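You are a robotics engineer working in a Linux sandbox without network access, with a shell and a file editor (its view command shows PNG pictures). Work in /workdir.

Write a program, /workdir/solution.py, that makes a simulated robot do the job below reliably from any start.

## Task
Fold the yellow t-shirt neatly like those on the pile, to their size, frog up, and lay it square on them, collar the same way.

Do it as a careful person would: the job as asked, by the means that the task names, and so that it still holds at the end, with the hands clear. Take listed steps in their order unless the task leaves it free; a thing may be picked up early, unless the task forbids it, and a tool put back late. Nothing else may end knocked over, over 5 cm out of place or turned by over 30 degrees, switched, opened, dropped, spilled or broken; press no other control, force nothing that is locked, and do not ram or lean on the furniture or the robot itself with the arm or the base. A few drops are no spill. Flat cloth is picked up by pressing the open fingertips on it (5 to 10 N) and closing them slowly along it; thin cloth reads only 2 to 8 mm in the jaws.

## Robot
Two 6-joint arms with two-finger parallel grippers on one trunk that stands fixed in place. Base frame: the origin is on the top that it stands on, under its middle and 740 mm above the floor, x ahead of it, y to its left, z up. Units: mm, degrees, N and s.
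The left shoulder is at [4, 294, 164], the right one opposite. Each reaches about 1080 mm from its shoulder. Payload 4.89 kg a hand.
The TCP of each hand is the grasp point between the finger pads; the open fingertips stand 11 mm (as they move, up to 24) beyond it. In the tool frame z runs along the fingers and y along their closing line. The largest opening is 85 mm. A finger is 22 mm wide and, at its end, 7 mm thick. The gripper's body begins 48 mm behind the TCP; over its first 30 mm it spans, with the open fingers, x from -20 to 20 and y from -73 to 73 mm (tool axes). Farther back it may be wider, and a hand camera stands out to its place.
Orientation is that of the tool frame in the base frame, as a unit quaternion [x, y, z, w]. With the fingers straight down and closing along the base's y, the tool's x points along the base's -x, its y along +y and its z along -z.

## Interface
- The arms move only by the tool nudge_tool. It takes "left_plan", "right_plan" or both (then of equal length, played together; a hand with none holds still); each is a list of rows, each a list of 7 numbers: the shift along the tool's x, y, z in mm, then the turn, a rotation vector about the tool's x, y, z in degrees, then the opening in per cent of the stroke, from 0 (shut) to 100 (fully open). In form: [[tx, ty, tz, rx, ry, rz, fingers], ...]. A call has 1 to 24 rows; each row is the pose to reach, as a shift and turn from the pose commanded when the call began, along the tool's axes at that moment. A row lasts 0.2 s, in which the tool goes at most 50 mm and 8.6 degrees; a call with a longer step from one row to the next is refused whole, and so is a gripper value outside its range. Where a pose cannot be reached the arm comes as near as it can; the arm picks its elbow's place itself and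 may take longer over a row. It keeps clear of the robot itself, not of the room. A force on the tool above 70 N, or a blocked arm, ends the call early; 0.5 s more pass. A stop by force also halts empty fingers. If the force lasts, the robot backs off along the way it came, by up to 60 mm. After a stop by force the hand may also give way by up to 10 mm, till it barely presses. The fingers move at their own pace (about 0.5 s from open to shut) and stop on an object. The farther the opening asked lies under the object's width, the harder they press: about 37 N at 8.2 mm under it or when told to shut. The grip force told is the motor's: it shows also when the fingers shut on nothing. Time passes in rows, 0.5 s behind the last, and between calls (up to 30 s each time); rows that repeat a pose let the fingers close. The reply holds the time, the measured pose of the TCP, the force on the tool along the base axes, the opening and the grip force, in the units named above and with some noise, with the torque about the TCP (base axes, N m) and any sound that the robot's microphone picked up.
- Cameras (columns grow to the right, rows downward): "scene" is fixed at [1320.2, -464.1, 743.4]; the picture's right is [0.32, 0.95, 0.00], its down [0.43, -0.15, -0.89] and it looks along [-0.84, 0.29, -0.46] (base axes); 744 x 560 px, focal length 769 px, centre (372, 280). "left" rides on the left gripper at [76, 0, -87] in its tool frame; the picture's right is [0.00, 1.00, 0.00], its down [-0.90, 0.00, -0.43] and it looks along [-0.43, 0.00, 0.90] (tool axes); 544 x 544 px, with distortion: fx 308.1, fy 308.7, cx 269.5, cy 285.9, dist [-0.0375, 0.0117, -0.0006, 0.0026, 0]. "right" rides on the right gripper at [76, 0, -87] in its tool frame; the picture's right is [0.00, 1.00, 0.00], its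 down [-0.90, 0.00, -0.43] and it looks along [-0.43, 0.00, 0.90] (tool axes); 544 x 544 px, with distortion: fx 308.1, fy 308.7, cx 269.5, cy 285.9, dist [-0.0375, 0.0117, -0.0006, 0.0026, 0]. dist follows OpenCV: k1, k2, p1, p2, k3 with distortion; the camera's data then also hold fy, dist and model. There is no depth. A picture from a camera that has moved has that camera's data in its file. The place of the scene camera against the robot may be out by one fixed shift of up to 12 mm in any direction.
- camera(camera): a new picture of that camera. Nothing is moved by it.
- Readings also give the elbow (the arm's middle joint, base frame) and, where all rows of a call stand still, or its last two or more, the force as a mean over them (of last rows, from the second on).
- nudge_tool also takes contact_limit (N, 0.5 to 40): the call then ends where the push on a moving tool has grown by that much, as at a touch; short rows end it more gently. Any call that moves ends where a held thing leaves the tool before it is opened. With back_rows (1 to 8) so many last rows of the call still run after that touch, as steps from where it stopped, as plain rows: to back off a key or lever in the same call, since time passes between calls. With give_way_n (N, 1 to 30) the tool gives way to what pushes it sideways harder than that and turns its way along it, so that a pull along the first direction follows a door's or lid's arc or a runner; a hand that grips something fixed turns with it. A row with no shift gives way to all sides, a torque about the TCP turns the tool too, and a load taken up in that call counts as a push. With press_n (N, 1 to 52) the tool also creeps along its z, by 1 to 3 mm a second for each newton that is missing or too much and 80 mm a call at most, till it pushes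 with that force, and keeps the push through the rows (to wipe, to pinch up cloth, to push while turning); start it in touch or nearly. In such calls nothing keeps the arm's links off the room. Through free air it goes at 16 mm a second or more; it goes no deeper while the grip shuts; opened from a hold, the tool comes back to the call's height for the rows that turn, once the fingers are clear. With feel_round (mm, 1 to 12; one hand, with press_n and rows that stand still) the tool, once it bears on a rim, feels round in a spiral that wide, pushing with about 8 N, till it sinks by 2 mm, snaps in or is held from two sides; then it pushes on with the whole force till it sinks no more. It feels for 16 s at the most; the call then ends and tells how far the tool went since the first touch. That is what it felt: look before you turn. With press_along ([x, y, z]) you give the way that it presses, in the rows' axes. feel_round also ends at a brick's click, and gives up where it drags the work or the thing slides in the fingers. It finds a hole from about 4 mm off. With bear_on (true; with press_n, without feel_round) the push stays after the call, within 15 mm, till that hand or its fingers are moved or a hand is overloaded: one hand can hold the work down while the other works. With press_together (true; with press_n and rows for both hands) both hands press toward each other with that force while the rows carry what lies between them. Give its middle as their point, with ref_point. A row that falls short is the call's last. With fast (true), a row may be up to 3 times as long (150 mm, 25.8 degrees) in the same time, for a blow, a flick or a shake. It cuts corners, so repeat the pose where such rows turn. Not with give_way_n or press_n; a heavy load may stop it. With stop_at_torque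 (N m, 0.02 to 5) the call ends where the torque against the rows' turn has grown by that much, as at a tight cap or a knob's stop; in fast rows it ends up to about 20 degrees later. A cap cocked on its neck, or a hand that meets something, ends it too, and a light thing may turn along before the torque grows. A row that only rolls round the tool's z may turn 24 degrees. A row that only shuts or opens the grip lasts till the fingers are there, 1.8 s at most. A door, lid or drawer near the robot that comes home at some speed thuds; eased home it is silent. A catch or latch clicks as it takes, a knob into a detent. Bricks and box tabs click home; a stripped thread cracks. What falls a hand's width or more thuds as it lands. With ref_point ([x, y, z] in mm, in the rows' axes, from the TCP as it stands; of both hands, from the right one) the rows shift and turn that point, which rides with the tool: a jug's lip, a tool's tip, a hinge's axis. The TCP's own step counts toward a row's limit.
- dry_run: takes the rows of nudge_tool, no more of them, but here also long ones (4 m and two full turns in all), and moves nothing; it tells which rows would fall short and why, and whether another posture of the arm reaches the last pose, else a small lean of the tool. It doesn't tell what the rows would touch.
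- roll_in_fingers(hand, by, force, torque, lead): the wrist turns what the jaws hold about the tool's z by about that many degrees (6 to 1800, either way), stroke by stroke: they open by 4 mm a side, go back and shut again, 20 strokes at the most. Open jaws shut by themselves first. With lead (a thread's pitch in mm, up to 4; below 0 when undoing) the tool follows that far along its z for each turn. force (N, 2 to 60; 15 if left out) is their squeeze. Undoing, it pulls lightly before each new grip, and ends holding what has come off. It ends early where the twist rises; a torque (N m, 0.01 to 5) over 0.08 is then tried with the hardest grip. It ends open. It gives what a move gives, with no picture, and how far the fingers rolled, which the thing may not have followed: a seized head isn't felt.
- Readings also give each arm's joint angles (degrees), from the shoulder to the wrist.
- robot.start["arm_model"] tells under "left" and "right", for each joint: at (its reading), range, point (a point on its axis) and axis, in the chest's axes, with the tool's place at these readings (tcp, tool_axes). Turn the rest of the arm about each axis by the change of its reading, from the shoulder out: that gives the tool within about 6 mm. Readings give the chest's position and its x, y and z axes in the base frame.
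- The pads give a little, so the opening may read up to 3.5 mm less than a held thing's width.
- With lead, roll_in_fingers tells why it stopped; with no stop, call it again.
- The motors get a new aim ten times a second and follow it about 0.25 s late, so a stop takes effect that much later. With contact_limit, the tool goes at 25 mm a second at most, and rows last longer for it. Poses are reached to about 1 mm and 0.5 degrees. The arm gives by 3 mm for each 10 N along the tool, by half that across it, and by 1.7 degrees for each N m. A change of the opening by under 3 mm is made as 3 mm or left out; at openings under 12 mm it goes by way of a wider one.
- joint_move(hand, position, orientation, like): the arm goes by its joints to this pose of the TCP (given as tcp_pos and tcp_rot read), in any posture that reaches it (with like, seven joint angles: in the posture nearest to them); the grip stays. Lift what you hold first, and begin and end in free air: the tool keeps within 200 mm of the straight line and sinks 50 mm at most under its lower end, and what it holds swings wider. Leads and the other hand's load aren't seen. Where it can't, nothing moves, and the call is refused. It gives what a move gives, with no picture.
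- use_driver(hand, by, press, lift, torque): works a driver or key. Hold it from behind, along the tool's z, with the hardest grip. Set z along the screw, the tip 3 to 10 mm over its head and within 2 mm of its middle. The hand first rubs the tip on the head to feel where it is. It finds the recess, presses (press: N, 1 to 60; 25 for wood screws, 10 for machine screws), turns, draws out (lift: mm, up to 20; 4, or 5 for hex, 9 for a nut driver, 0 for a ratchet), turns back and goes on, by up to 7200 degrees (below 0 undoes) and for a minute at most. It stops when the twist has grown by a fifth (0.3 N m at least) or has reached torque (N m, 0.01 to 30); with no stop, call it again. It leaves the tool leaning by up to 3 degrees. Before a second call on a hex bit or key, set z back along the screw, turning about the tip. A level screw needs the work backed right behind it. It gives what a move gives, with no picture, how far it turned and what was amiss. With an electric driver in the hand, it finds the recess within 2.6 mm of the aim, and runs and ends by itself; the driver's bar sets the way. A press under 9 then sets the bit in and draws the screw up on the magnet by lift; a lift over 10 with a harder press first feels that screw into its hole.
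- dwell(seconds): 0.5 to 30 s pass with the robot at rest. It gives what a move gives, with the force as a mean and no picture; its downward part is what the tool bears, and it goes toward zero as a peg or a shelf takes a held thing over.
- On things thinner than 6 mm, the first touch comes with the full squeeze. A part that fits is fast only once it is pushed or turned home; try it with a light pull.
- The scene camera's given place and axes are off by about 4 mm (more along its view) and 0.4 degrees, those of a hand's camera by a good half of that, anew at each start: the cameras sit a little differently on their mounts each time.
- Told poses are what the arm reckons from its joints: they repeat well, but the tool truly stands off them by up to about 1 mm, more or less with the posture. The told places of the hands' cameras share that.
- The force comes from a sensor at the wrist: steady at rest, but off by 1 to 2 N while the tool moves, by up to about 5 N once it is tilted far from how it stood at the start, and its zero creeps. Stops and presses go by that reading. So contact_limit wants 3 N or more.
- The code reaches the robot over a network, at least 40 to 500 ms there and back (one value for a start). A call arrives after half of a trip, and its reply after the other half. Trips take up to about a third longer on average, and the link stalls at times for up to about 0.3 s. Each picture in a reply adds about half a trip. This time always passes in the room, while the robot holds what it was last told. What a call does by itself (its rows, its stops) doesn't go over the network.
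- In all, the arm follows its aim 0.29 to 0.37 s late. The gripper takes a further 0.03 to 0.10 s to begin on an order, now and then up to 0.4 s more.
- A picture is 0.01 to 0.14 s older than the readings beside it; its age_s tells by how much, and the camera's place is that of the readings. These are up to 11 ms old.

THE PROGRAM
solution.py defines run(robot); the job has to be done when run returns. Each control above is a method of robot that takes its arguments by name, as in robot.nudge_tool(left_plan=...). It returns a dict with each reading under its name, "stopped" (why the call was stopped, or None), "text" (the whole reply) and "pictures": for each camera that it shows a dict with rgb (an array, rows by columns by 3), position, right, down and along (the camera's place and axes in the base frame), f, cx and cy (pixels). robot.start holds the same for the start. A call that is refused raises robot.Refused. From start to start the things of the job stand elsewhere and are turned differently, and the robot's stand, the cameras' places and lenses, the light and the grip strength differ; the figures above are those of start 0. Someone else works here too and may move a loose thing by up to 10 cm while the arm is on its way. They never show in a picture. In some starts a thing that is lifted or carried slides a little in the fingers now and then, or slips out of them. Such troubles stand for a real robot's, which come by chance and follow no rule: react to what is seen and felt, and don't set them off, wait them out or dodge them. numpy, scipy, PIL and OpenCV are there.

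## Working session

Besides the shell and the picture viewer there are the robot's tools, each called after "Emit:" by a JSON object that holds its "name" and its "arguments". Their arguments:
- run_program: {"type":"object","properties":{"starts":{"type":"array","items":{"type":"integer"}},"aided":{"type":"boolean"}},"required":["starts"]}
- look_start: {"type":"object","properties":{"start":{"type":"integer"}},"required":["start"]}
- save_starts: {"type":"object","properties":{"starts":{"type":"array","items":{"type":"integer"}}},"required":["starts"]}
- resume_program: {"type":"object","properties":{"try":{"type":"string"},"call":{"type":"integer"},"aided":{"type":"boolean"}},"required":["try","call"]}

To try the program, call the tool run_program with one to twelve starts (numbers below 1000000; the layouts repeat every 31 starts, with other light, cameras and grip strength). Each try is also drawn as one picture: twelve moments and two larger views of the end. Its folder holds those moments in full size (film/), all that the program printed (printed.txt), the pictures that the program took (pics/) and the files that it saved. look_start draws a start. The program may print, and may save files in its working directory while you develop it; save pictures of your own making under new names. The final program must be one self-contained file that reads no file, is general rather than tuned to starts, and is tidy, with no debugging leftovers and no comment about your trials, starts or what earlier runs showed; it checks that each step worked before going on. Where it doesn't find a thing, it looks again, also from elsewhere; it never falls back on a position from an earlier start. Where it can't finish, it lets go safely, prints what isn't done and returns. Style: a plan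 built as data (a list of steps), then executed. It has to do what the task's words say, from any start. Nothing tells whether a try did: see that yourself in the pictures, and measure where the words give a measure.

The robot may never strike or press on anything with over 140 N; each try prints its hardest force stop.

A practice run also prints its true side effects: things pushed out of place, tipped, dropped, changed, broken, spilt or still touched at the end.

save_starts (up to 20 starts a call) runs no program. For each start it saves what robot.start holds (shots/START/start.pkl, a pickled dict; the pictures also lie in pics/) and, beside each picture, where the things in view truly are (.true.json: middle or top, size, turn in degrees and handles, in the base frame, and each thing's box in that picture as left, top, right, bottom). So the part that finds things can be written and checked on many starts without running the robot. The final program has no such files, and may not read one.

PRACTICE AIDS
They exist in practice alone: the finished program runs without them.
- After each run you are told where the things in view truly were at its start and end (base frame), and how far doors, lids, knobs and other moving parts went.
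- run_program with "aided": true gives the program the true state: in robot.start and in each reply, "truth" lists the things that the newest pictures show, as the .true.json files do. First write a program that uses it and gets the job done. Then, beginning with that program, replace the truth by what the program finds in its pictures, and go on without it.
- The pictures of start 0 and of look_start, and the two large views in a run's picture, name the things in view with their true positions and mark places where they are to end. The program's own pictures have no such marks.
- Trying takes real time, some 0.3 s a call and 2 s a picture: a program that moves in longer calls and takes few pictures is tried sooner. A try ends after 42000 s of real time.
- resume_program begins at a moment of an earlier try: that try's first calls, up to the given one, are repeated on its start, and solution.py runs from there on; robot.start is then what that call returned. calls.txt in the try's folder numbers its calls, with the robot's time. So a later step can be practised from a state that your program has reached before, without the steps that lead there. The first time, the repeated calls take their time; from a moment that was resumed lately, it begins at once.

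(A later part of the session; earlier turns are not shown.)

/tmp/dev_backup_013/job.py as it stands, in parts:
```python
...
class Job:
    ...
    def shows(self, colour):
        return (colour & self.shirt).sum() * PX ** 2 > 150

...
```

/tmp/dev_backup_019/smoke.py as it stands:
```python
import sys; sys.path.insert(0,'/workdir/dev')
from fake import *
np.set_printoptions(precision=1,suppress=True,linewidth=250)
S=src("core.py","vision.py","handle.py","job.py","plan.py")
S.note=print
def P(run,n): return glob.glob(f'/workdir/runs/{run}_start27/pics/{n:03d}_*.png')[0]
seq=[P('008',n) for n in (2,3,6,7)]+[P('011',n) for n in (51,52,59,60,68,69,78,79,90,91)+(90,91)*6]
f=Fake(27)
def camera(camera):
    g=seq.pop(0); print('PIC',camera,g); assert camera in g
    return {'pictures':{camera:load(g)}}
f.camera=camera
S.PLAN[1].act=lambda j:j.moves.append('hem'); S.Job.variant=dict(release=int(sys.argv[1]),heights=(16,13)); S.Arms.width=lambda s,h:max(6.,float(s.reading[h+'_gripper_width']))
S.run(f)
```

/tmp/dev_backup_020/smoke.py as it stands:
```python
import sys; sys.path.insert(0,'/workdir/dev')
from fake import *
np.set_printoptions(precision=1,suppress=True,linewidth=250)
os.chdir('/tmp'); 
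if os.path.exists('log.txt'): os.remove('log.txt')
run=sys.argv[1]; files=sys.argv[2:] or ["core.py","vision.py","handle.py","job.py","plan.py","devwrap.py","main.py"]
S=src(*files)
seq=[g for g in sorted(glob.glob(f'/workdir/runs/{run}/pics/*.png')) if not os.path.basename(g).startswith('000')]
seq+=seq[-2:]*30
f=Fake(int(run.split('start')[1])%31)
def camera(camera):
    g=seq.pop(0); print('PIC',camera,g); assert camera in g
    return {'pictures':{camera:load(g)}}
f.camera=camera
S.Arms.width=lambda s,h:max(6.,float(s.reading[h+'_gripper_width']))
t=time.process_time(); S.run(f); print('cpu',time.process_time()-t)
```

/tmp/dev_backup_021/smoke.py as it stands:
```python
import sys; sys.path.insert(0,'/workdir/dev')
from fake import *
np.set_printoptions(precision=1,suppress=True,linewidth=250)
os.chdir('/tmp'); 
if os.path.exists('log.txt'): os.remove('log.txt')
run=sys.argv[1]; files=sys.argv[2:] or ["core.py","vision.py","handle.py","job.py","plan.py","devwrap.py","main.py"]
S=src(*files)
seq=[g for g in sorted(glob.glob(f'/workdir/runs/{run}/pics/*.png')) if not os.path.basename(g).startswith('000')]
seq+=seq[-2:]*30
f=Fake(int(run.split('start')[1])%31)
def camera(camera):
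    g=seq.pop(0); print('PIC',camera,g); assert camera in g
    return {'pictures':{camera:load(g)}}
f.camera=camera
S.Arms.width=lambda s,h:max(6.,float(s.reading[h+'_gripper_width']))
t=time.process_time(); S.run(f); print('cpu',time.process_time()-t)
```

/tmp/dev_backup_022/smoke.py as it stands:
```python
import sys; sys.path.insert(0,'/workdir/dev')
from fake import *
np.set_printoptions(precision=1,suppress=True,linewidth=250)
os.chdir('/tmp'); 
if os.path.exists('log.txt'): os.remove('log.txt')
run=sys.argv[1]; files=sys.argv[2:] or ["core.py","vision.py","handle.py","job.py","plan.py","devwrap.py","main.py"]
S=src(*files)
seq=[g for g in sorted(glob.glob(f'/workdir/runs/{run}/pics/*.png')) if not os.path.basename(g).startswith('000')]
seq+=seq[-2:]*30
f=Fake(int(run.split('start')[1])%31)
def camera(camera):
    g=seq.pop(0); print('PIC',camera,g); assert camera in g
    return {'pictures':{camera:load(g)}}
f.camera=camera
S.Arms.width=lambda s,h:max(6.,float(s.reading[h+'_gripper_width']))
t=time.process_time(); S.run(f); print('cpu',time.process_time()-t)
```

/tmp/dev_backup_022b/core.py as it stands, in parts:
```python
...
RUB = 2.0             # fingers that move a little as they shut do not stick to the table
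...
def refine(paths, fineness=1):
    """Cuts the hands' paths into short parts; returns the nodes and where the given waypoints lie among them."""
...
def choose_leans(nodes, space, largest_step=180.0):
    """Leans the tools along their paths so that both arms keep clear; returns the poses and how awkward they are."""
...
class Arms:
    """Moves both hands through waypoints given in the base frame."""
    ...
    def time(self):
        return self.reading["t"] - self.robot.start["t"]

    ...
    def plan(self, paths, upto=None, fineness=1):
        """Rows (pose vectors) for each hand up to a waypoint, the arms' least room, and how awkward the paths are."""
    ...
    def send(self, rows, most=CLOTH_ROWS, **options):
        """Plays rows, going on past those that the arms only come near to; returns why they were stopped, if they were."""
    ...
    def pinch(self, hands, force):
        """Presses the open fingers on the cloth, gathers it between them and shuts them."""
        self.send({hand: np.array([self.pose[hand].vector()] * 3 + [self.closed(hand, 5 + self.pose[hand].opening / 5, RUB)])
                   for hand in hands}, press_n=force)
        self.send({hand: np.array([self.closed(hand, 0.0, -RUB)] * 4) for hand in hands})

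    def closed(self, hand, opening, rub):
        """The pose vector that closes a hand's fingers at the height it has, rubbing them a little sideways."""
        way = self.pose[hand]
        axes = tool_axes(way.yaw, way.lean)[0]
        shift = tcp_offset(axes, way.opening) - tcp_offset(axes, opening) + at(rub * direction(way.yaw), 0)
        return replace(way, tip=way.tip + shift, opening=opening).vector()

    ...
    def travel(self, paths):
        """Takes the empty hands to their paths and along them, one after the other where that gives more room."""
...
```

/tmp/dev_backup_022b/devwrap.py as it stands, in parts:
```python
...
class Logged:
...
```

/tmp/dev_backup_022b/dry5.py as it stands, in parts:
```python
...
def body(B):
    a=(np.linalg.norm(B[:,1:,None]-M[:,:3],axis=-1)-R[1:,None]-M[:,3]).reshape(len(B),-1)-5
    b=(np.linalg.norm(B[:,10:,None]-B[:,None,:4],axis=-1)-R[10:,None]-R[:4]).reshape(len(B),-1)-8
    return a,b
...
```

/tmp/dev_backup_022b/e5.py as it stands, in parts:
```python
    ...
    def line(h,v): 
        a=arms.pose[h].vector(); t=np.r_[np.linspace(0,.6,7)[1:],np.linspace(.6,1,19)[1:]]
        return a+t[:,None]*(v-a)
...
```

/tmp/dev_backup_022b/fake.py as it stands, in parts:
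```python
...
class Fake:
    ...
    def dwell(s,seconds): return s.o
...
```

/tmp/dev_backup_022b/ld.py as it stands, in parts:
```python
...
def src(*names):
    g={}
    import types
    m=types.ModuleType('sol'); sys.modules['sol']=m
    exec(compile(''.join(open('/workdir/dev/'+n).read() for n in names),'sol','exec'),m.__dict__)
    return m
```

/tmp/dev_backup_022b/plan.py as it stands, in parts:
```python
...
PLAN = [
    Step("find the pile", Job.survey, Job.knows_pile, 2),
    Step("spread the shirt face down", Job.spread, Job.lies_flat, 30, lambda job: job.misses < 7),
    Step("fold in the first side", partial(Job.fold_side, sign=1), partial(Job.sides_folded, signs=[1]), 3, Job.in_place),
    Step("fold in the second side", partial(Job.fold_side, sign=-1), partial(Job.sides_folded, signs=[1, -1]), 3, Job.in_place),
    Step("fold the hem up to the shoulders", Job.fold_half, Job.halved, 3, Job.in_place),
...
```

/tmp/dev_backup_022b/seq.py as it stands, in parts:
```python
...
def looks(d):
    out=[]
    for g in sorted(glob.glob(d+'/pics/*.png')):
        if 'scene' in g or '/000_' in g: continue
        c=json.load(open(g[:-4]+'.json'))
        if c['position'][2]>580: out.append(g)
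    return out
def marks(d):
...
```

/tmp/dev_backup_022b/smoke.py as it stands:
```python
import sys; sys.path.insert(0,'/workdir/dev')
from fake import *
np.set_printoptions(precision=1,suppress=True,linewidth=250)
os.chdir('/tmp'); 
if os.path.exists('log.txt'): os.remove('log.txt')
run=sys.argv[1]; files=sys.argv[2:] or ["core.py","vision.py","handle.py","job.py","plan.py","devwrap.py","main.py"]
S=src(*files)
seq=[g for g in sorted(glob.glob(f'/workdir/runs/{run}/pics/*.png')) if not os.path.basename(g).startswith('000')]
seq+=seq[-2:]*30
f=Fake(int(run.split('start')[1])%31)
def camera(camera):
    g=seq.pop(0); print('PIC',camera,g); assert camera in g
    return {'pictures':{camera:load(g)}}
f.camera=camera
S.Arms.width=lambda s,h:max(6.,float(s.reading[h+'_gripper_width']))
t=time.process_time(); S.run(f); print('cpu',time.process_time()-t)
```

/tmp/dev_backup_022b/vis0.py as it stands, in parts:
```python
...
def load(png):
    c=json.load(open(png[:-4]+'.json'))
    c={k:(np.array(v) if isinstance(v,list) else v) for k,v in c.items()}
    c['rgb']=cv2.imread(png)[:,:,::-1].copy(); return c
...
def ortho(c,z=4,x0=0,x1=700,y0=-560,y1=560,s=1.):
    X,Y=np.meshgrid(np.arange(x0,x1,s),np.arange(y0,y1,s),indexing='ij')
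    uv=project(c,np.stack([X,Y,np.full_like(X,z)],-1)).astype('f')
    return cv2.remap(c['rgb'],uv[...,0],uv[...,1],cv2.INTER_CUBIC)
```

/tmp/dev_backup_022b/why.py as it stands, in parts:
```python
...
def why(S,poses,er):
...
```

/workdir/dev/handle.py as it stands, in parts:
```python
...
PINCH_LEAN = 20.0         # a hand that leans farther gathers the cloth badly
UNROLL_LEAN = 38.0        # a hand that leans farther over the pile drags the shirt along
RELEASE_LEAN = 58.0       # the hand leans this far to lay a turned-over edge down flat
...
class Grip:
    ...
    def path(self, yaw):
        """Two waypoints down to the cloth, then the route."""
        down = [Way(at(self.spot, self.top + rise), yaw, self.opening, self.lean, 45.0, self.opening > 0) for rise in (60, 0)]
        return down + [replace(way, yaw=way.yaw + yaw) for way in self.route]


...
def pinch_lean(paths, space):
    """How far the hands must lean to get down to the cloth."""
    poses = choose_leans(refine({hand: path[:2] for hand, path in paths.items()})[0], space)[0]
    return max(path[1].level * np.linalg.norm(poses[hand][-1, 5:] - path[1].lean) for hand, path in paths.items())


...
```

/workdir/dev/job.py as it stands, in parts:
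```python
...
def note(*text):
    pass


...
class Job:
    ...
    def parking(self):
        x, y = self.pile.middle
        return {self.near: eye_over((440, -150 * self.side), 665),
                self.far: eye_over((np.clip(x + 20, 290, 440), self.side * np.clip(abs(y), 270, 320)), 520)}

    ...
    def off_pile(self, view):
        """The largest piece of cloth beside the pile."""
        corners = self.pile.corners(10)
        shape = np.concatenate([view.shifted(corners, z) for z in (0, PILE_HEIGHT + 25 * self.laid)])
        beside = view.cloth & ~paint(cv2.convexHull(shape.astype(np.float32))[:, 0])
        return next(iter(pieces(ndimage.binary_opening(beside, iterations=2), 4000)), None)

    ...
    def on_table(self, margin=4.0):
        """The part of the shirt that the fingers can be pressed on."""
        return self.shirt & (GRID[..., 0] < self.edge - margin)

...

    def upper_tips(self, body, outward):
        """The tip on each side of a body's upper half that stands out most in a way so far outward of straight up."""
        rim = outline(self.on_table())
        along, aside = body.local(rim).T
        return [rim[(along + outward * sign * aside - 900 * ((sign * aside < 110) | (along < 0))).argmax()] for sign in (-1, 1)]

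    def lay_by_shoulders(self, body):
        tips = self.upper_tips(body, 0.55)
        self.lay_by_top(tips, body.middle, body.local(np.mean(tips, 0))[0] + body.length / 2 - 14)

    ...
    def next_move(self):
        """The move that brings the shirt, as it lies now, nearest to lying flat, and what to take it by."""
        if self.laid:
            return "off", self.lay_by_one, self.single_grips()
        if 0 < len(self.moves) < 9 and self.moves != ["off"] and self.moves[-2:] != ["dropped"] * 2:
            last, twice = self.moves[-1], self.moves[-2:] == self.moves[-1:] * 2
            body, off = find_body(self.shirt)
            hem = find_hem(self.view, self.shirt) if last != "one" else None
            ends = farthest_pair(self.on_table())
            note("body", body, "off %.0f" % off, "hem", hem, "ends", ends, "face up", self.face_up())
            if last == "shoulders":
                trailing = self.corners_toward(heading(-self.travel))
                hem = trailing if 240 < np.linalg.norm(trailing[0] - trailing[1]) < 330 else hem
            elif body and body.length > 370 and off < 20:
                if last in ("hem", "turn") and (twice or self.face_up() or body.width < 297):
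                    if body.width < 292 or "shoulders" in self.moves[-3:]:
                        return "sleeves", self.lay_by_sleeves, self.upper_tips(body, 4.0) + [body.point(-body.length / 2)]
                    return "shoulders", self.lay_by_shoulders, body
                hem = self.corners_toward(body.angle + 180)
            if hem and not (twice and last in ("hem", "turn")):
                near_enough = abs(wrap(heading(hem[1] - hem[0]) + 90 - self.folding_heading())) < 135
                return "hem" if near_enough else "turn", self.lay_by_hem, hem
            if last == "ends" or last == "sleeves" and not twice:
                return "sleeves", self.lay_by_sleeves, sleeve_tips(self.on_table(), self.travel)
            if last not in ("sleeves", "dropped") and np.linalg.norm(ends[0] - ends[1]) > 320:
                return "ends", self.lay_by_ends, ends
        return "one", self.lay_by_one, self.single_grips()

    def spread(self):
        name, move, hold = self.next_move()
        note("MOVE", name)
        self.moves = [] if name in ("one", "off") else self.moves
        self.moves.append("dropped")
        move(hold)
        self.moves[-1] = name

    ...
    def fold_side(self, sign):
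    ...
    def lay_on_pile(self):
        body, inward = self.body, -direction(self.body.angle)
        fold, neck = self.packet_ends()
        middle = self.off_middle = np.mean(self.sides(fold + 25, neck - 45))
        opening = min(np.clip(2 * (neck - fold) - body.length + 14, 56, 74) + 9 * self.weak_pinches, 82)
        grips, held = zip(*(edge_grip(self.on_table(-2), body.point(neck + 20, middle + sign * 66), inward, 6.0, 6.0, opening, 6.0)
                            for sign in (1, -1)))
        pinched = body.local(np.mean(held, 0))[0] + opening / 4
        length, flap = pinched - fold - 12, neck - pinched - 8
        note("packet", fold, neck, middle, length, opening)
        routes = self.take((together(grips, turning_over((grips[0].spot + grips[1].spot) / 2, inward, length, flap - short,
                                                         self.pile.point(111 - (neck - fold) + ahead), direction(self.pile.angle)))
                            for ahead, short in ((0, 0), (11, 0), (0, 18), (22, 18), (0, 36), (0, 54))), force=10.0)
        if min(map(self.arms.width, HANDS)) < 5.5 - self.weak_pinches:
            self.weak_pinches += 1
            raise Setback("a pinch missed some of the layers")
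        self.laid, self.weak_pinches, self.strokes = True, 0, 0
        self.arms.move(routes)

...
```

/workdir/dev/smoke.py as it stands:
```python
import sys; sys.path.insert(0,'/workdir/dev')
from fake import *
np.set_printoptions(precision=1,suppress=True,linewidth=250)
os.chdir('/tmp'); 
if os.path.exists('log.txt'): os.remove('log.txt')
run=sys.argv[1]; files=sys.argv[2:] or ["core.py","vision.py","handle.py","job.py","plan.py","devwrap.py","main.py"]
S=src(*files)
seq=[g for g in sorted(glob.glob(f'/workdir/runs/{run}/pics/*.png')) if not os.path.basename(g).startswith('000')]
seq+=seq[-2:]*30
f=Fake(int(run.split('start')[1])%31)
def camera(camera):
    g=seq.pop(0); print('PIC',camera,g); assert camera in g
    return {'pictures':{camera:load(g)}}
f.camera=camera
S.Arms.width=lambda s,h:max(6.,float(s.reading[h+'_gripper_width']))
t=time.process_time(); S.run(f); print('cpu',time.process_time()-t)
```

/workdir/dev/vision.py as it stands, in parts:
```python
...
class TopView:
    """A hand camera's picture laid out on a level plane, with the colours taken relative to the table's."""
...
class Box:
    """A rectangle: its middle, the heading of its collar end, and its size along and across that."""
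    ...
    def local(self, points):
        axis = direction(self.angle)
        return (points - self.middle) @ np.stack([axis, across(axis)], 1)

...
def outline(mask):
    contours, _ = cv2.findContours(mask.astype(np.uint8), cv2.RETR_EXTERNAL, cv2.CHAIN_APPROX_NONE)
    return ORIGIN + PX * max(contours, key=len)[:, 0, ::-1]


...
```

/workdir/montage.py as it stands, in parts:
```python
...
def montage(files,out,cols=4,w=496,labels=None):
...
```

```bash
cd /workdir; sed -i 's/UNROLL_LEAN = 38.0 /UNROLL_LEAN = 34.0 /' dev/handle.py; sed -i 's/((0, 0), (11, 0), (0, 18), (22, 18), (0, 36), (0, 54))/((0, 0), (11, 0), (0, 18), (25, 18), (0, 36), (0, 54), (36, 18))/' dev/job.py
cat > dev/main.py <<'E'
_carry=carry_out
def carry_out(job,step):
    r=_carry(job,step)
    if not r: note('FAILED',step.name,job.arms.time())
    elif step is PLAN[-1]: note('SUCCESS',job.arms.time())
    return r
_run=run
def run(robot):
    note('wall',time.time())
    _run(Logged(robot))
    note('wall',time.time())
E
cat > dev/side26.py <<'E'
import sys; sys.path.insert(0,'/workdir/dev')
from fake import *
from why import why
np.set_printoptions(precision=0,suppress=True,linewidth=250)
S=src("core.py","vision.py","handle.py","job.py")
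S.note=lambda *a: print('  ',*a)
oa=S.assign
def assign(*a):
    r=oa(*a); print('   r%.0f L%.0f'%(r[0],S.pinch_lean(r[2],a[3])),r[1],why(S,S.choose_leans(S.refine(r[2])[0],a[3])[0],a[3]) if '-v' in sys.argv else ''); return r
S.assign=assign
def play(self,plan,**o):
    print('   play room %.0f'%plan[1]); self.send(plan[0],**o)
S.Arms.play=play
for pic in sys.argv[1:]:
    if pic.startswith('-'): continue
    j=S.Job(Fake(26)); j.pile=S.Box(np.array([329.5,172.2]),-157.25,214,182); j.side=1; j.edge=541; j.arms.space.side[j.near]+=70
    j.arms.travel({h:[w] for h,w in j.parking().items()})
    j.view=S.TopView(load(glob.glob(f'/workdir/runs/022_start181/pics/{pic}*.png')[0]),4.); j.shirt=j.off_pile(j.view)
    j.body=S.Box(np.array([318.9,-126.8]),-11.3,427,309); print(pic)
    try: j.fold_side(-1)
    except S.Setback as e: print(e)
E
(python3 dev/tr.py 1 3 4 6 0 7 20 > /tmp/a.txt &  python3 dev/side26.py -v 074 094 > /tmp/b.txt; wait); cat /tmp/a.txt /tmp/b.txt
```

```text
0 [307 285 214] 643 [420. -10.] 0 r10 take 1 strain 0  l fwd -10..-1 side 18 r fwd 8..10 side 15
1 [ 163 -189    1] 700 [410.  50.] 175 r-16 r-13 r-16 r2 take 4 strain 0  ROOM -2 l fwd 0..0 side 0 r fwd -0..11 side 9
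3 [342. 301. 160.] 643 [415. -30.] 0 r-2 take 1 strain 0  ROOM -2 l fwd -32..0 side 8 r fwd -32..-10 side 8
4 [309. 293. 162.] 643 [410.  -0.] 0 r-13 r-19 r-7 r-19 r5 take 5 strain 0  l fwd -14..-7 side 14 r fwd -25..-18 side 20
6 [284 313 202] 643 [410.   0.] 0 r-13 r-19 r3 take 3 strain 0  l fwd -7..-1 side 32 r fwd 9..27 side 25
7 [212. 213. 155.] 545 [335. -80.] 0 r-22 r-30 r-7 r-27 r6 take 2 strain 0  l fwd -32..-10 side 5 r fwd -28..-4 side 17
20 [268. 255. 196.] 545 [340. -40.] 0 r4 take 1 strain 0  l fwd -21..-4 side 25 r fwd 5..14 side 17
   play room 13
074
   r-20 L30 ('right', 'left') 
     l:table 15 @5/15 [ 422. -148.   12.  -11.    0.   11.   48.]
     r:self -20 @0/15 [ 111. -220.   65.  169.   32.    4.   -6.]
     gap -5 balls 10,19 @1 [ 384. -340.    5.  -11.   32.    4.   -6.] [ 111. -220.    5.  169.   32.   28.  -11.]

   r-17 L25 ('right', 'left') 
     l:table 15 @5/15 [ 422. -148.   12.  -11.    0.   11.   48.]
     r:self -17 @0/15 [ 130. -224.   65.  169.   32.    4.   -6.]
     gap -6 balls 10,19 @1 [ 384. -340.    5.  -11.   32.    4.   -6.] [ 130. -224.    5.  169.   32.   24.  -10.]

   r7 L10 ('left',) 
     l:table 15 @5/15 [ 422. -148.   12.  -11.    0.   11.   48.]
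     r:wallE 9 @1/15 [ 400. -420.  260.    0.   85.   18.   -9.]
     gap 7 balls 19,20 @1 [ 384. -340.    5.  -11.   32.  -11.   -3.] [ 400. -420.  260.    0.   85.   18.   -9.]

   take 3 strain 0 {'left': (array([ 384., -340.]), -11)}
   play room 7
   play room -0
   play room 13
094
   r-21 L35 ('right',) 
     l:wallE 10 @0/13 [400. 420. 260.   0.  85.  -9.  -9.]
     r:self -21 @0/13 [ 121. -226.   65.  169.   32.   28.  -11.]
     gap 85 balls 1,19 @7 [400. 420. 260.   0.  85.  -9.  -9.] [149. -82.  26. 169.  26.  11.  39.]

   r-1 L25 ('right',) 
     l:wallE 10 @0/13 [400. 420. 260.   0.  85.  -9.  -9.]
     r:span -1 @1/13 [ 143. -214.    5.  169.   32.   24.  -10.]
     gap 109 balls 1,19 @7 [400. 420. 260.   0.  85.  -9.  -9.] [ 166. -103.   26.  169.   26.   11.   39.]

   r5 L20 ('right',) 
     l:wallE 10 @0/13 [400. 420. 260.   0.  85.  -9.  -9.]
     r:span 5 @1/13 [ 166. -204.    5.  169.   32.   19.   -9.]
     gap 132 balls 1,19 @7 [400. 420. 260.   0.  85.  -9.  -9.] [ 182. -120.   26.  169.   26.   11.   39.]

   take 3 strain 0 {'right': (array([ 166., -204.]), 169)}
   play room 5
   play room 6
```

```bash
cd /workdir; ls runs/022_start164; head -c 1500 runs/022_start164/calls.txt; echo; cat runs/022_start164/printed.txt; ls runs/022_start164/pics | head -20; cat runs/022_start164/pics/007*.json | head -c 900
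```

```text
calls.txt
film
film.png
log.txt
pics
printed.txt
solution.py
1 2.0 s nudge_tool
2 2.1 s camera
3 2.4 s camera
4 4.2 s nudge_tool
5 4.4 s camera
6 4.7 s camera
7 9.1 s nudge_tool
8 11.3 s nudge_tool
9 13.5 s nudge_tool
10 16.9 s nudge_tool
11 20.1 s nudge_tool
12 23.2 s nudge_tool
13 26.5 s nudge_tool
14 26.6 s camera
15 26.9 s camera
16 32.7 s nudge_tool
17 34.2 s nudge_tool
18 35.8 s nudge_tool
19 38.1 s nudge_tool
20 40.3 s nudge_tool
21 42.2 s nudge_tool
22 45.0 s nudge_tool
23 47.6 s nudge_tool
24 51.3 s nudge_tool
25 51.4 s camera
26 51.7 s camera
27 58.3 s nudge_tool
28 60.5 s nudge_tool
29 62.1 s nudge_tool
30 64.6 s nudge_tool
31 67.2 s nudge_tool
32 69.2 s nudge_tool
33 71.9 s nudge_tool
34 74.5 s nudge_tool
35 78.2 s nudge_tool
36 78.3 s camera
37 78.6 s camera
38 85.2 s nudge_tool
39 87.4 s nudge_tool
40 89.6 s nudge_tool
41 92.7 s nudge_tool
42 95.4 s nudge_tool
43 98.2 s nudge_tool
44 101.0 s nudge_tool
45 104.4 s nudge_tool
46 104.5 s camera
47 104.8 s camera
48 109.5 s nudge_tool
49 111.0 s nudge_tool
50 113.2 s nudge_tool
51 116.5 s nudge_tool
52 119.7 s nudge_tool
53 123.1 s nudge_tool
54 123.3 s camera
55 123.5 s camera
56 129.4 s nudge_tool
57 131.6 s nudge_tool
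58 133.3 s nudge_tool
59 135.9 s nudge_tool
60 138.5 s nudge_tool
61 140.9 s nudge_tool
62 144.1 s nudge_tool
63 144.3 s camera
64 144.6 s camera
65 148.7 s nudge_tool
66 150.8 s nudge_tool
67 152.4 s nudge_tool
68 155.5 s nudge_tool
69 158.2 s nudge_tool
70 161.5 s nudge_tool
71 161.6 s camera
72 161.9 s camera
73 167.4 s nudge_tool
74 169.6 s nudge_tool
75 
success 214
000_left.json
000_left.png
000_right.json
000_right.png
000_scene.json
000_scene.png
002_left.json
002_left.png
003_right.json
003_right.png
005_left.json
005_left.png
006_right.json
006_right.png
017_left.json
017_left.png
018_right.json
018_right.png
032_left.json
032_left.pngcat: 'runs/022_start164/pics/007*.json': No such file or directory
```

```bash
cd /workdir; for r in 022_start164 022_start157; do (python3 dev/smoke.py $r 2>&1 | tail -4 | cut -c1-200; grep -E "^(MOVE|STEP [^s]|halved|setback|SUCCESS|FAILED|packet|offsets)" /tmp/log.txt | cut -c1-330 | head -30); done
```

```text
PIC left /workdir/runs/022_start164/pics/117_left.png
PIC right /workdir/runs/022_start164/pics/118_right.png
The shirt lies folded on the pile.
cpu 21.857557139
STEP find the pile
MOVE one
MOVE ends
MOVE sleeves
MOVE hem
STEP fold in the first side
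STEP fold in the second side
STEP fold in the second side
STEP fold the hem up to the shoulders
halved -24.004535759732732 212.9025548342505 [-2. -2. -3. -3. -3. -2. -2. -2. -3. -3. 13. 12. 10.  8.  8.  8.  8.  8.  4.  0.] 0.012 Box(middle=array([ 518.1, -173.5]), angle=-7.431411743164068, length=np.float64(240.57087857409107), width=np.float64(193.0602986461043)) Box(middle=array([ 427.3, -154.1]), angle=-7.31719102361365
STEP turn the shirt over onto the pile
packet -24.004535759732732 212.9025548342505 -5.382345701718755 156.32480405498603 60.10971538532982
offsets [-6.  4. -1.]
SUCCESS 173.99999999999991
PIC right /workdir/runs/022_start157/pics/246_right.png
PIC left /workdir/runs/022_start157/pics/247_left.png
Not done: spread the shirt face down; fold in the first side; fold in the second side; fold the hem up to the shoulders; turn the shirt over onto the pile; smooth and square it on the pile.
cpu 118.97385384200001
STEP find the pile
MOVE one
MOVE ends
MOVE turn
MOVE shoulders
MOVE hem
STEP fold in the first side
STEP fold in the second side
STEP fold the hem up to the shoulders
halved -18.413637105538747 216.17856197747656 [ 7.  6.  5.  6.  6.  7.  7.  7.  6.  3.  7.  6.  3.  2.  1.  1.  2.  2. -2. -5.] 0.019 Box(middle=array([279.4,  44.5]), angle=-160.66519165039062, length=np.float64(238.74734967395696), width=np.float64(195.57351245791972)) Box(middle=array([370.7,  76.5]), angle=-160.6651916503906
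STEP turn the shirt over onto the pile
packet -18.413637105538747 216.17856197747656 2.176895068266923 152.5921990830153 56.0
FAILED turn the shirt over onto the pile 183.29999999999995
MOVE off
MOVE one
MOVE ends
MOVE sleeves
MOVE hem
STEP fold in the first side
STEP fold in the second side
STEP fold the hem up to the shoulders
halved -10.864722717580712 216.22613256250148 [ 1.  0.  0. -1. -2. -1. -2. -2. -3.  1.  0.  0.  0. -0.  0.  1.  0. -1.] 0.013 Box(middle=array([275.5,  29.6]), angle=-160.11483573913574, length=np.float64(228.93159212767472), width=np.float64(183.15327578323863)) Box(middle=array([371.2,  64.2]), angle=-160.11483573913574, lengt
STEP turn the shirt over onto the pile
packet -10.864722717580712 216.22613256250148 -0.6002480108457533 152.5908552800822 56.0
FAILED turn the shirt over onto the pile 360.0999999999998
MOVE off
MOVE one
MOVE ends
MOVE sleeves
MOVE sleeves
```

```bash
cd /workdir; grep -n "^MOVE" runs/022_start162/log.txt | head -14; awk '/^MOVE/{n++} n>=8 && n<=10' runs/022_start162/log.txt | grep -v " pic " | cut -c1-150 | head -120
```

```text
15:MOVE one
41:MOVE ends
76:MOVE hem
105:MOVE hem
137:MOVE shoulders
168:MOVE hem
200:MOVE hem
232:MOVE shoulders
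263:MOVE ends
297:MOVE one
326:MOVE ends
354:MOVE hem
382:MOVE ends
416:MOVE sleeves
MOVE shoulders
place [330. -80.] 0.0
take 1 strain 0 {'right': (array([ 503.5, -218. ]), -39), 'left': (array([500.8,  69. ]), 34)}
#76 t=185.8 (+6.6) real=40 rows=13  
      left tip [500.2  68.2   7.4] yaw 34 lean [0.2 0.1] F [-0.6, -0.7, -0.2] w 32.1 gf 0.0
      right tip [ 503.1 -217.3    6.5] yaw -39 lean [ 0.1 -0. ] F [0.5, 1.3, 2.3] w 31.6 gf 0.1
#77 t=187.4 (+1.6) real=103 rows=4 {'press_n': 7.0} 
      left tip [502.1  68.4   2.9] yaw 34 lean [0.2 0.1] F [-3.1, -1.0, 11.6] w 11.1 gf 0.8
      right tip [ 505.1 -218.5    3.6] yaw -39 lean [ 0.1 -0. ] F [-0.1, 1.0, 2.0] w 11.6 gf 0.2
#78 t=188.9 (+1.5) real=109 rows=4  
      left tip [502.2  68.5   2.8] yaw 34 lean [-0.2  0.2] F [1.4, 1.3, 10.6] w 4.1 gf 12.4
      right tip [ 503.2 -217.6    3.8] yaw -39 lean [ 0.1 -0. ] F [0.5, 1.0, 1.6] w 1.1 gf 0.0
#79 t=192.2 (+3.3) real=158 rows=10  
      left tip [312.4  60.6 322.1] yaw 34 lean [0.1 0.1] F [-0.2, -0.2, -1.2] w 4.1 gf 12.2
      right tip [ 315.9 -213.6  324.1] yaw -39 lean [-0.  -0.1] F [0.2, 1.1, 0.8] w 0.0 gf 32.8
#80 t=195.0 (+2.8) real=119 rows=10  
      left tip [ 82.1  56.8 412.6] yaw 34 lean [ 13.3 -18.1] F [0.8, 0.2, -0.5] w 4.1 gf 11.1
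      right tip [  82.7 -217.2  414.3] yaw -39 lean [22.6  0.3] F [-2.2, 1.7, 0.8] w 0.0 gf 31.6
#81 t=197.6 (+2.6) real=136 rows=9  
      left tip [351.2  57.3 140.1] yaw 34 lean [ 0.2 -0.2] F [-0.6, -0.1, -0.6] w 4.1 gf 11.8
      right tip [ 352.7 -217.6  140.4] yaw -39 lean [ 0.1 -0. ] F [0.0, 1.1, 1.3] w 0.0 gf 31.8
#82 t=200.3 (+2.7) real=185 rows=9  
      left tip [517.3  57.   80.3] yaw 34 lean [-0.1 -0.1] F [-0.6, -0.4, -0.3] w 25.9 gf 0.0
      right tip [ 518.4 -216.7   80.3] yaw -39 lean [0.  0.1] F [0.4, 0.8, 0.9] w 25.9 gf 0.2
#83 t=203.2 (+2.9) real=11 rows=10  
      left tip [341.9 270.1 397.8] yaw 0 lean [11.7  0.2] F [-0.6, -0.3, -0.3] w 85.3 gf 0.2
      right tip [ 490.6 -150.1  542.6] yaw 0 lean [11.9 -0.1] F [-1.0, 1.2, 0.5] w 85.3 gf 0.0
STEP spread the shirt face down
body None off inf hem None ends (array([ 88., -46.]), array([506.,  70.])) face up False
MOVE ends
place [335. -90.] 0.0
take 1 strain 0 {'right': (array([110.4, -36.5]), 32), 'left': (array([482. ,  69.9]), 0)}
#86 t=210.3 (+7.1) real=47 rows=16  
      left tip [482.3  69.4   8. ] yaw 0 lean [ 0.1 -0.1] F [-0.5, -0.9, -0.1] w 32.1 gf 0.2
      right tip [110.3 -36.7   9.2] yaw 33 lean [12.7  8.3] F [-1.0, 0.6, 0.9] w 31.6 gf 0.1
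#87 t=212.5 (+2.2) real=175 rows=4 {'press_n': 7.0} 
      left tip [483.9  68.7   4. ] yaw 0 lean [-0.2  0.1] F [-2.0, -1.2, 9.8] w 11.6 gf 4.1
      right tip [111.  -36.3   5.5] yaw 33 lean [12.6  8.1] F [-1.8, 1.2, 5.1] w 11.6 gf 0.2
#88 t=214.1 (+1.6) real=120 rows=4  
      left tip [483.1  69.2   4.2] yaw 0 lean [-0.5  0.3] F [1.4, 0.6, 11.0] w 3.2 gf 39.5
      right tip [109.5 -36.7   5.5] yaw 33 lean [12.5  8.1] F [0.0, 1.6, 3.6] w 3.5 gf 10.0
#89 t=216.8 (+2.7) real=168 rows=9  
      left tip [339.3 110.8 284.2] yaw 33 lean [2.5 0.1] F [0.1, -0.3, -0.5] w 3.2 gf 39.8
      right tip [  97.7 -173.   288.8] yaw 66 lean [24.4 -2.7] F [-1.4, 1.6, -0.3] w 3.5 gf 9.6
#90 t=219.4 (+2.6) real=114 rows=9  
      left tip [123.8 101.5 366.9] yaw 75 lean [ 17.9 -27. ] F [1.3, -0.4, 0.1] w 3.2 gf 39.7
      right tip [ 127.8 -280.9  363.1] yaw 107 lean [8.9 8.8] F [-1.9, 1.4, 0.3] w 3.5 gf 9.1
#91 t=221.6 (+2.2) real=104 rows=7 {'contact_limit': 3.5} 
      left tip [122.9 124.4 367.8] yaw 75 lean [ 17.9 -35.8] F [0.9, -0.8, -0.2] w 3.2 gf 39.6
      right tip [ 126.3 -304.6  362.3] yaw 107 lean [9.  8.8] F [-1.0, 2.2, 0.3] w 3.5 gf 8.9
span 382.09676404813246 gained 43.02534824044187
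#92 t=224.3 (+2.7) real=198 rows=9  
      left tip [378.6 122.8 105.8] yaw 75 lean [ 0.2 -0. ] F [-0.6, -0.7, -0.6] w 3.2 gf 39.6
      right tip [ 380.6 -302.6  105.4] yaw 107 lean [ 0.3 -0.1] F [-0.1, 1.3, 1.6] w 3.5 gf 9.3
#93 t=226.9 (+2.6) real=176 rows=8  
      left tip [508.  121.6  79.7] yaw 74 lean [-0.  -0.2] F [-0.4, -1.0, -0.7] w 25.9 gf 0.0
      right tip [ 511.9 -302.3   79.8] yaw 107 lean [0.1 0.1] F [-0.1, 1.4, 0.8] w 25.7 gf 0.0
#94 t=230.8 (+3.9) real=18 rows=15  
      left tip [341.3 271.1 397.9] yaw -0 lean [11.8 -0. ] F [-0.3, -0.2, -0.4] w 85.3 gf 0.0
      right tip [ 491.9 -150.1  543.2] yaw -0 lean [11.7  0.1] F [-0.6, 0.9, 0.7] w 85.3 gf 0.2
STEP spread the shirt face down
MOVE one
place [ 370. -150.] -95.0
take 1 strain 0 {'right': (array([ 480. , -294.1]), 29)}
#97 t=235.4 (+4.6) real=41 rows=13  
      left tip [400.6 419.7 269.2] yaw -0 lean [-9. -9.] F [-0.4, -1.0, -0.4] w 85.3 gf 0.0
      right tip [ 479.8 -294.1    9.4] yaw 29 lean [0.2 0.1] F [0.7, 1.5, 1.7] w 31.6 gf 0.0
#98 t=237.7 (+2.3) real=151 rows=4 {'press_n': 7.0} 
      right tip [ 480.7 -293.3    6.1] yaw 29 lean [0.2 0.1] F [-0.4, 1.1, 2.7] w 11.6 gf 0.8
#99 t=239.2 (+1.5) real=84 rows=4  
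      right tip [ 479.7 -294.1    6.4] yaw 29 lean [0.2 0.1] F [0.8, 1.3, 1.8] w 1.6 gf 0.1
#100 t=242.3 (+3.1) real=78 rows=10  
      left tip [399.3 420.1 269.8] yaw -0 lean [-9.1 -8.9] F [0.2, -0.7, -0.6] w 85.3 gf 0.1
      right tip [ 442.5 -130.9  354.7] yaw 48 lean [ 0.  -0.1] F [-0.2, 1.2, 0.4] w 0.0 gf 32.4
#101 t=244.9 (+2.6) real=13 rows=9  
      left tip [400.5 419.5 269.7] yaw -0 lean [-9.2 -8.9] F [0.0, -1.0, -0.2] w 85.3 gf 0.0
      right tip [388.1  54.5 439. ] yaw 74 lean [ 0.1 -0.2] F [0.5, 1.6, 1.9] w 0.0 gf 32.1
#102 t=247.5 (+2.6) real=13 rows=9  
      left tip [400.3 420.5 268.5] yaw -0 lean [-9.2 -8.9] F [0.2, -1.0, -0.6] w 85.3 gf 0.0
      right tip [ 365.4 -207.   140.7] yaw 74 lean [ 0.  -0.3] F [-0.5, 1.7, 1.2] w 0.0 gf 32.1
#103 t=250.3 (+2.8) real=12 rows=9  
      left tip [400.3 419.3 269.6] yaw -0 lean [-9.1 -8.9] F [0.3, -0.7, 0.2] w 85.3 gf 0.0
      right tip [ 351.  -359.1   79.8] yaw 74 lean [-0. -0.] F [0.1, 1.0, 1.0] w 25.9 gf 0.2
#104 t=253.6 (+3.3) real=16 rows=12  
      left tip [340.6 270.1 398. ] yaw -0 lean [11.9 -0. ] F [0.1, -0.2, -0.1] w 85.3 gf 0.1
      right tip [ 491.8 -150.1  543.3] yaw 0 lean [11.8  0.1] F [-0.9, 0.8, 0.5] w 84.8 gf 0.0
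STEP spread the shirt face down
body None off inf hem None ends (array([ 490., -316.]), array([452., 152.])) face up False
```

```bash
cd /workdir; cat > /tmp/pinch.py <<'E'
import glob,re,numpy as np,sys
rows=[]
for f in sorted(g for p in sys.argv[1:] for g in glob.glob(p+'/log.txt')):
    calls=[]; mv=''
    for l in open(f):
        if l.startswith('MOVE'): mv=l.split()[1]
        if l.startswith('STEP') and 'spread' not in l: mv=l[5:24].strip()
        if re.match(r'#\d+ t=',l): calls.append(dict(head=l,mv=mv))
        m=re.match(r' +(left|right) tip \[(.*?)\] yaw \S+ lean \[(.*?)\] F \[(.*?)\] w (\S+) gf (\S+)',l)
        if m: calls[-1][m[1]]=dict(tip=[float(x) for x in m[2].split()],lean=np.hypot(*[float(x) for x in m[3].split()]),F=float(m[4].split(',')[2]),w=float(m[5]),gf=float(m[6]))
    for i,c in enumerate(calls[:-2]):
        if 'press_n' in c['head']:
            for h in('left','right'):
                if h in c and h in calls[i+1] and h in calls[i-1]:
                    a,b,n=calls[i-1][h],calls[i+1][h],calls[i+2].get(h)
                    rows.append((f[5:-8],c['mv'],h,a['tip'][2],c[h]['tip'][2],c[h]['F']-a['F'],c[h]['w'],b['w'],b['gf'],n['w'] if n else -1,c[h]['lean'],float(re.search(r'\(\+(.*?)\)',c['head'])[1]),c[h]['tip'][0],c[h]['tip'][1]))
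print(len(rows))
for r in rows:
    if r[7]<1.8 or r[8]<3 or r[9]<1: print('%s %-20s %-5s z %.1f->%.1f dF %.1f w1 %.1f | w %.1f gf %.1f | later %.1f lean %.0f dur %.1f at %.0f %.0f'%r)
F=np.array([r[5] for r in rows]); bad=np.array([r[7]<0.9 or r[9]<0.9 for r in rows])
for a,b in((-9,1.5),(1.5,3),(3,4.5),(4.5,7),(7,11),(11,99)): k=(F>=a)&(F<b); print(a,b,k.sum(),bad[k].sum())
E
python3 /tmp/pinch.py 'runs/022*'
```

```text
403
022_start157 one                  left  z 9.5->4.7 dF 2.1 w1 9.2 | w 1.6 gf 13.9 | later 1.6 lean 0 dur 2.2 at 481 10
022_start158 one                  right z 10.3->3.2 dF 1.6 w1 11.6 | w 0.0 gf 0.6 | later 50.0 lean 0 dur 1.8 at 457 -8
022_start162 shoulders            right z 6.5->3.6 dF -0.3 w1 11.6 | w 1.1 gf 0.0 | later 0.0 lean 0 dur 1.6 at 505 -218
022_start162 one                  right z 9.4->6.1 dF 1.0 w1 11.6 | w 1.6 gf 0.1 | later 0.0 lean 0 dur 2.3 at 481 -293
022_start181 fold in the second   left  z 9.3->5.3 dF 7.0 w1 11.5 | w 0.0 gf 43.1 | later 49.9 lean 11 dur 1.6 at 388 -340
022_start181 hem                  right z 10.8->7.1 dF 2.8 w1 11.5 | w 1.2 gf 0.7 | later 49.9 lean 25 dur 2.3 at 124 -228
-9 1.5 30 2
1.5 3 22 1
3 4.5 40 0
4.5 7 85 0
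7 11 157 1
11 99 69 0
```

```bash
cd /workdir; python3 - <<'E'
p='dev/core.py'; s=open(p).read()
a='''        self.send({hand: np.array([self.closed(hand, 0.0, -RUB)] * 4) for hand in hands})
'''
assert a in s
s=s.replace(a,a+'''        if any(self.reading[hand + "_finger_force"] < 3 for hand in hands):
            self.reading = self.robot.dwell(seconds=0.5)
''')
open(p,'w').write(s)
E
cp dev/main.py dev/main_plain.py; cp /tmp/dev_backup_022b/main.py dev/main_redo.py
cat > /tmp/pol.py <<'E'
import sys; sys.path.insert(0,'/workdir/dev')
from fake import *
import seq
np.set_printoptions(precision=0,suppress=True,linewidth=250)
S=src("core.py","vision.py","handle.py","job.py")
ims=[];lab=[]
for run,pile,edge,moves,pick in (('022_start164',(461.5,190.6,178),641,['one','ends','hem'],'shoulders'),('022_start170',(283.9,-210.6,25.7),699,['one','ends','hem'],'shoulders'),('022_start160',(378,271,174.7),595,['one','ends','hem','hem'],'shoulders'),('022_start176',(290.6,-324,-30.7),707,['shoulders','hem','hem'],'shoulders'),('022_start158',(346,299,161),645,['one'],'one')):
  d='/workdir/runs/'+run; M=seq.marks(d); k=0
  for g in seq.looks(d):
    if M.get(g,{}).get('t','').strip()!=pick or k>=4: continue
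    k+=1
    j=S.Job(Fake(int(run.split('start')[1])%31)); j.pile=S.Box(np.array(pile[:2],float),pile[2],214,182); j.side=np.sign(pile[1]); j.edge=edge; j.arms.space.side[j.near]+=70
    if j.side<0: j.arms.space.front=788
    j.arms.travel({h:[w] for h,w in j.parking().items()})
    c=load(g); j.view=S.TopView(c,4.); j.shirt=j.off_pile(j.view); j.moves=list(moves); j.travel=np.array([0,-j.side]); 
    if j.shirt is None: continue
    G=[]; S.note=lambda *a: G.append(a[1]) if str(a[0]).startswith('take') else None
    try: j.spread()
    except S.Setback as e: print(run,g[-13:],e)
    y0=-460 if c['position'][1]<0 else -300
    im=ortho(c,x0=70,x1=690,y0=y0,y1=y0+760,s=2)[:,:,::-1].copy()
    for (x,y),yaw in (G[0].values() if G else []):
        h=19.5*np.array([-np.sin(np.radians(yaw)),np.cos(np.radians(yaw))]); P=lambda q:(int((q[1]-y0)/2),int((q[0]-70)/2))
        cv2.line(im,P([x,y]-h),P([x,y]+h),(255,0,0),2)
    ims.append(im); lab.append(run[9:]+' '+str(j.moves[-1]))
montage(ims,'/workdir/view/a.png',5,380,lab)
E
python3 /tmp/pol.py
```

```text
(no output)
```

View /workdir/view/a.png

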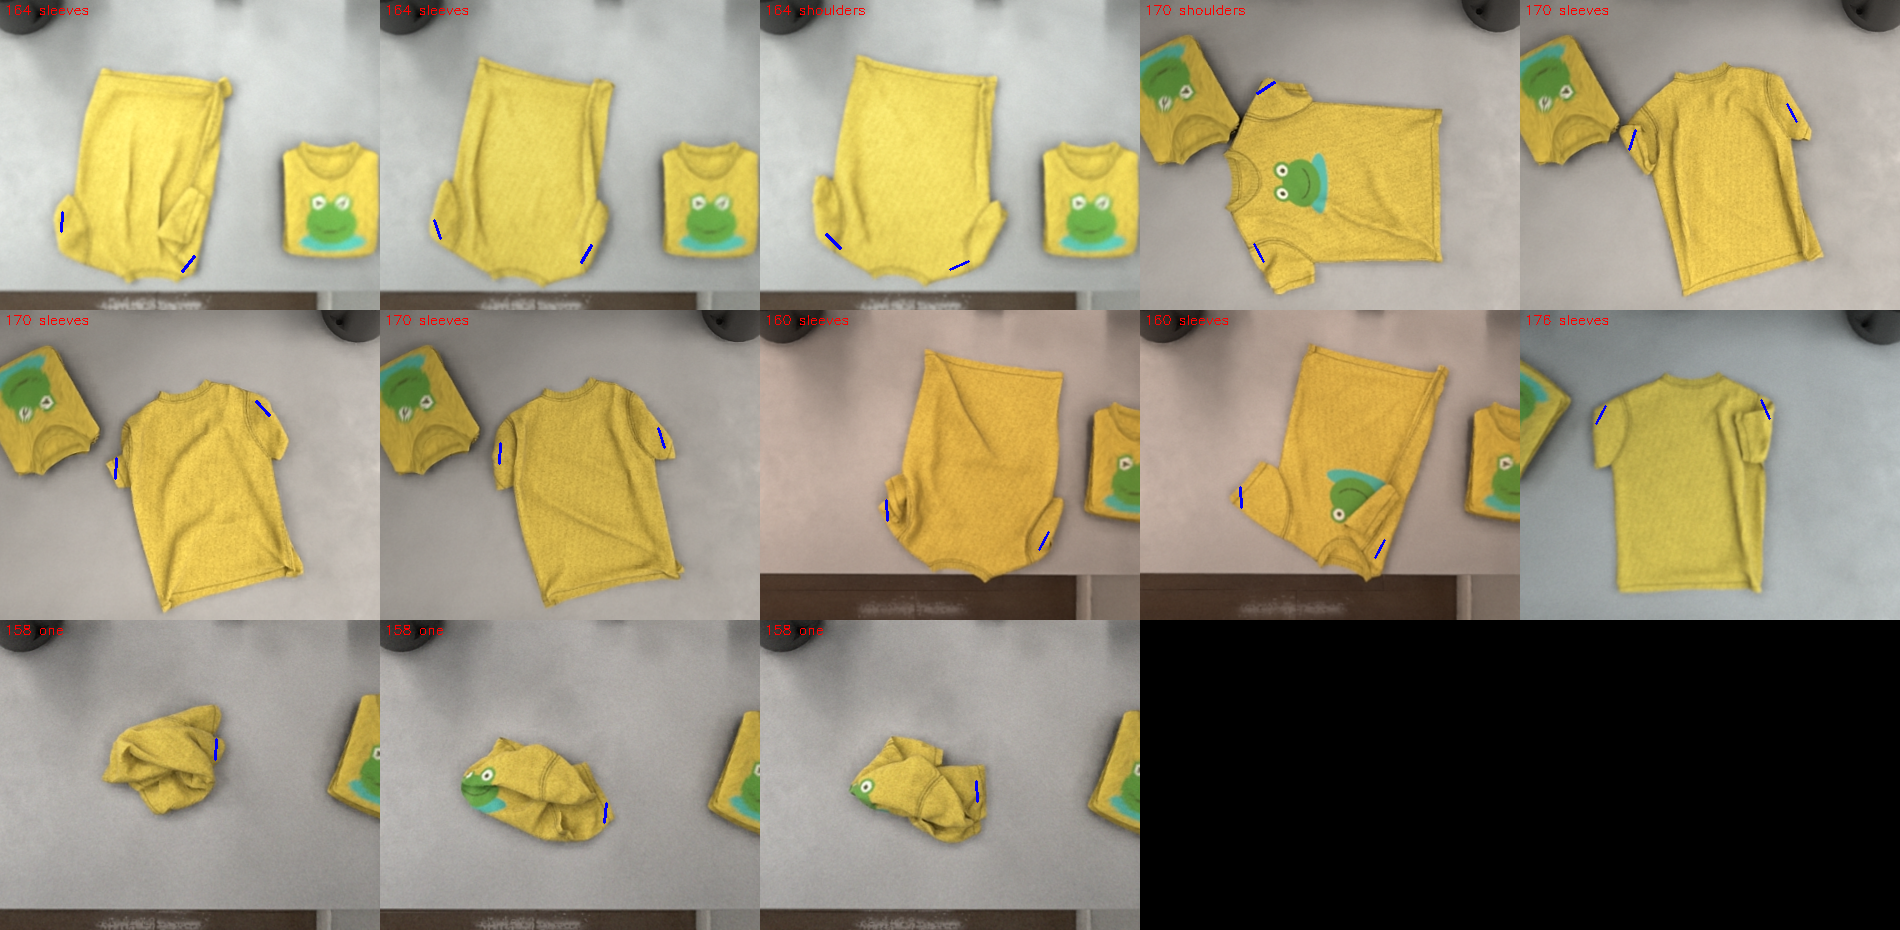

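```bash
cd /workdir; python3 - <<'E'
p='dev/job.py'; s=open(p).read()
a=s[s.index("    def upper_tips("):s.index("    def lay_by_shoulders")]
b='''    def upper_tips(self, body, cuffs):
        """On each side of a body its shoulder, or else its cuff where that is asked for and shows."""
        rim = outline(self.on_table())
        along, aside = body.local(rim).T
        return [rim[np.where(cuffs & (out > body.width / 2 + 22) & (along > -10),
                             900 + out - 0.4 * along, along + 0.55 * out - 400 * (out < 110)).argmax()] for out in (-aside, aside)]

'''
s=s.replace(a,b).replace("self.upper_tips(body, 0.55)","self.upper_tips(body, cuffs=False)").replace("self.upper_tips(body, 4.0)","self.upper_tips(body, cuffs=True)")
open(p,'w').write(s)
E
python3 /tmp/pol.py
```

```text
(no output)
```

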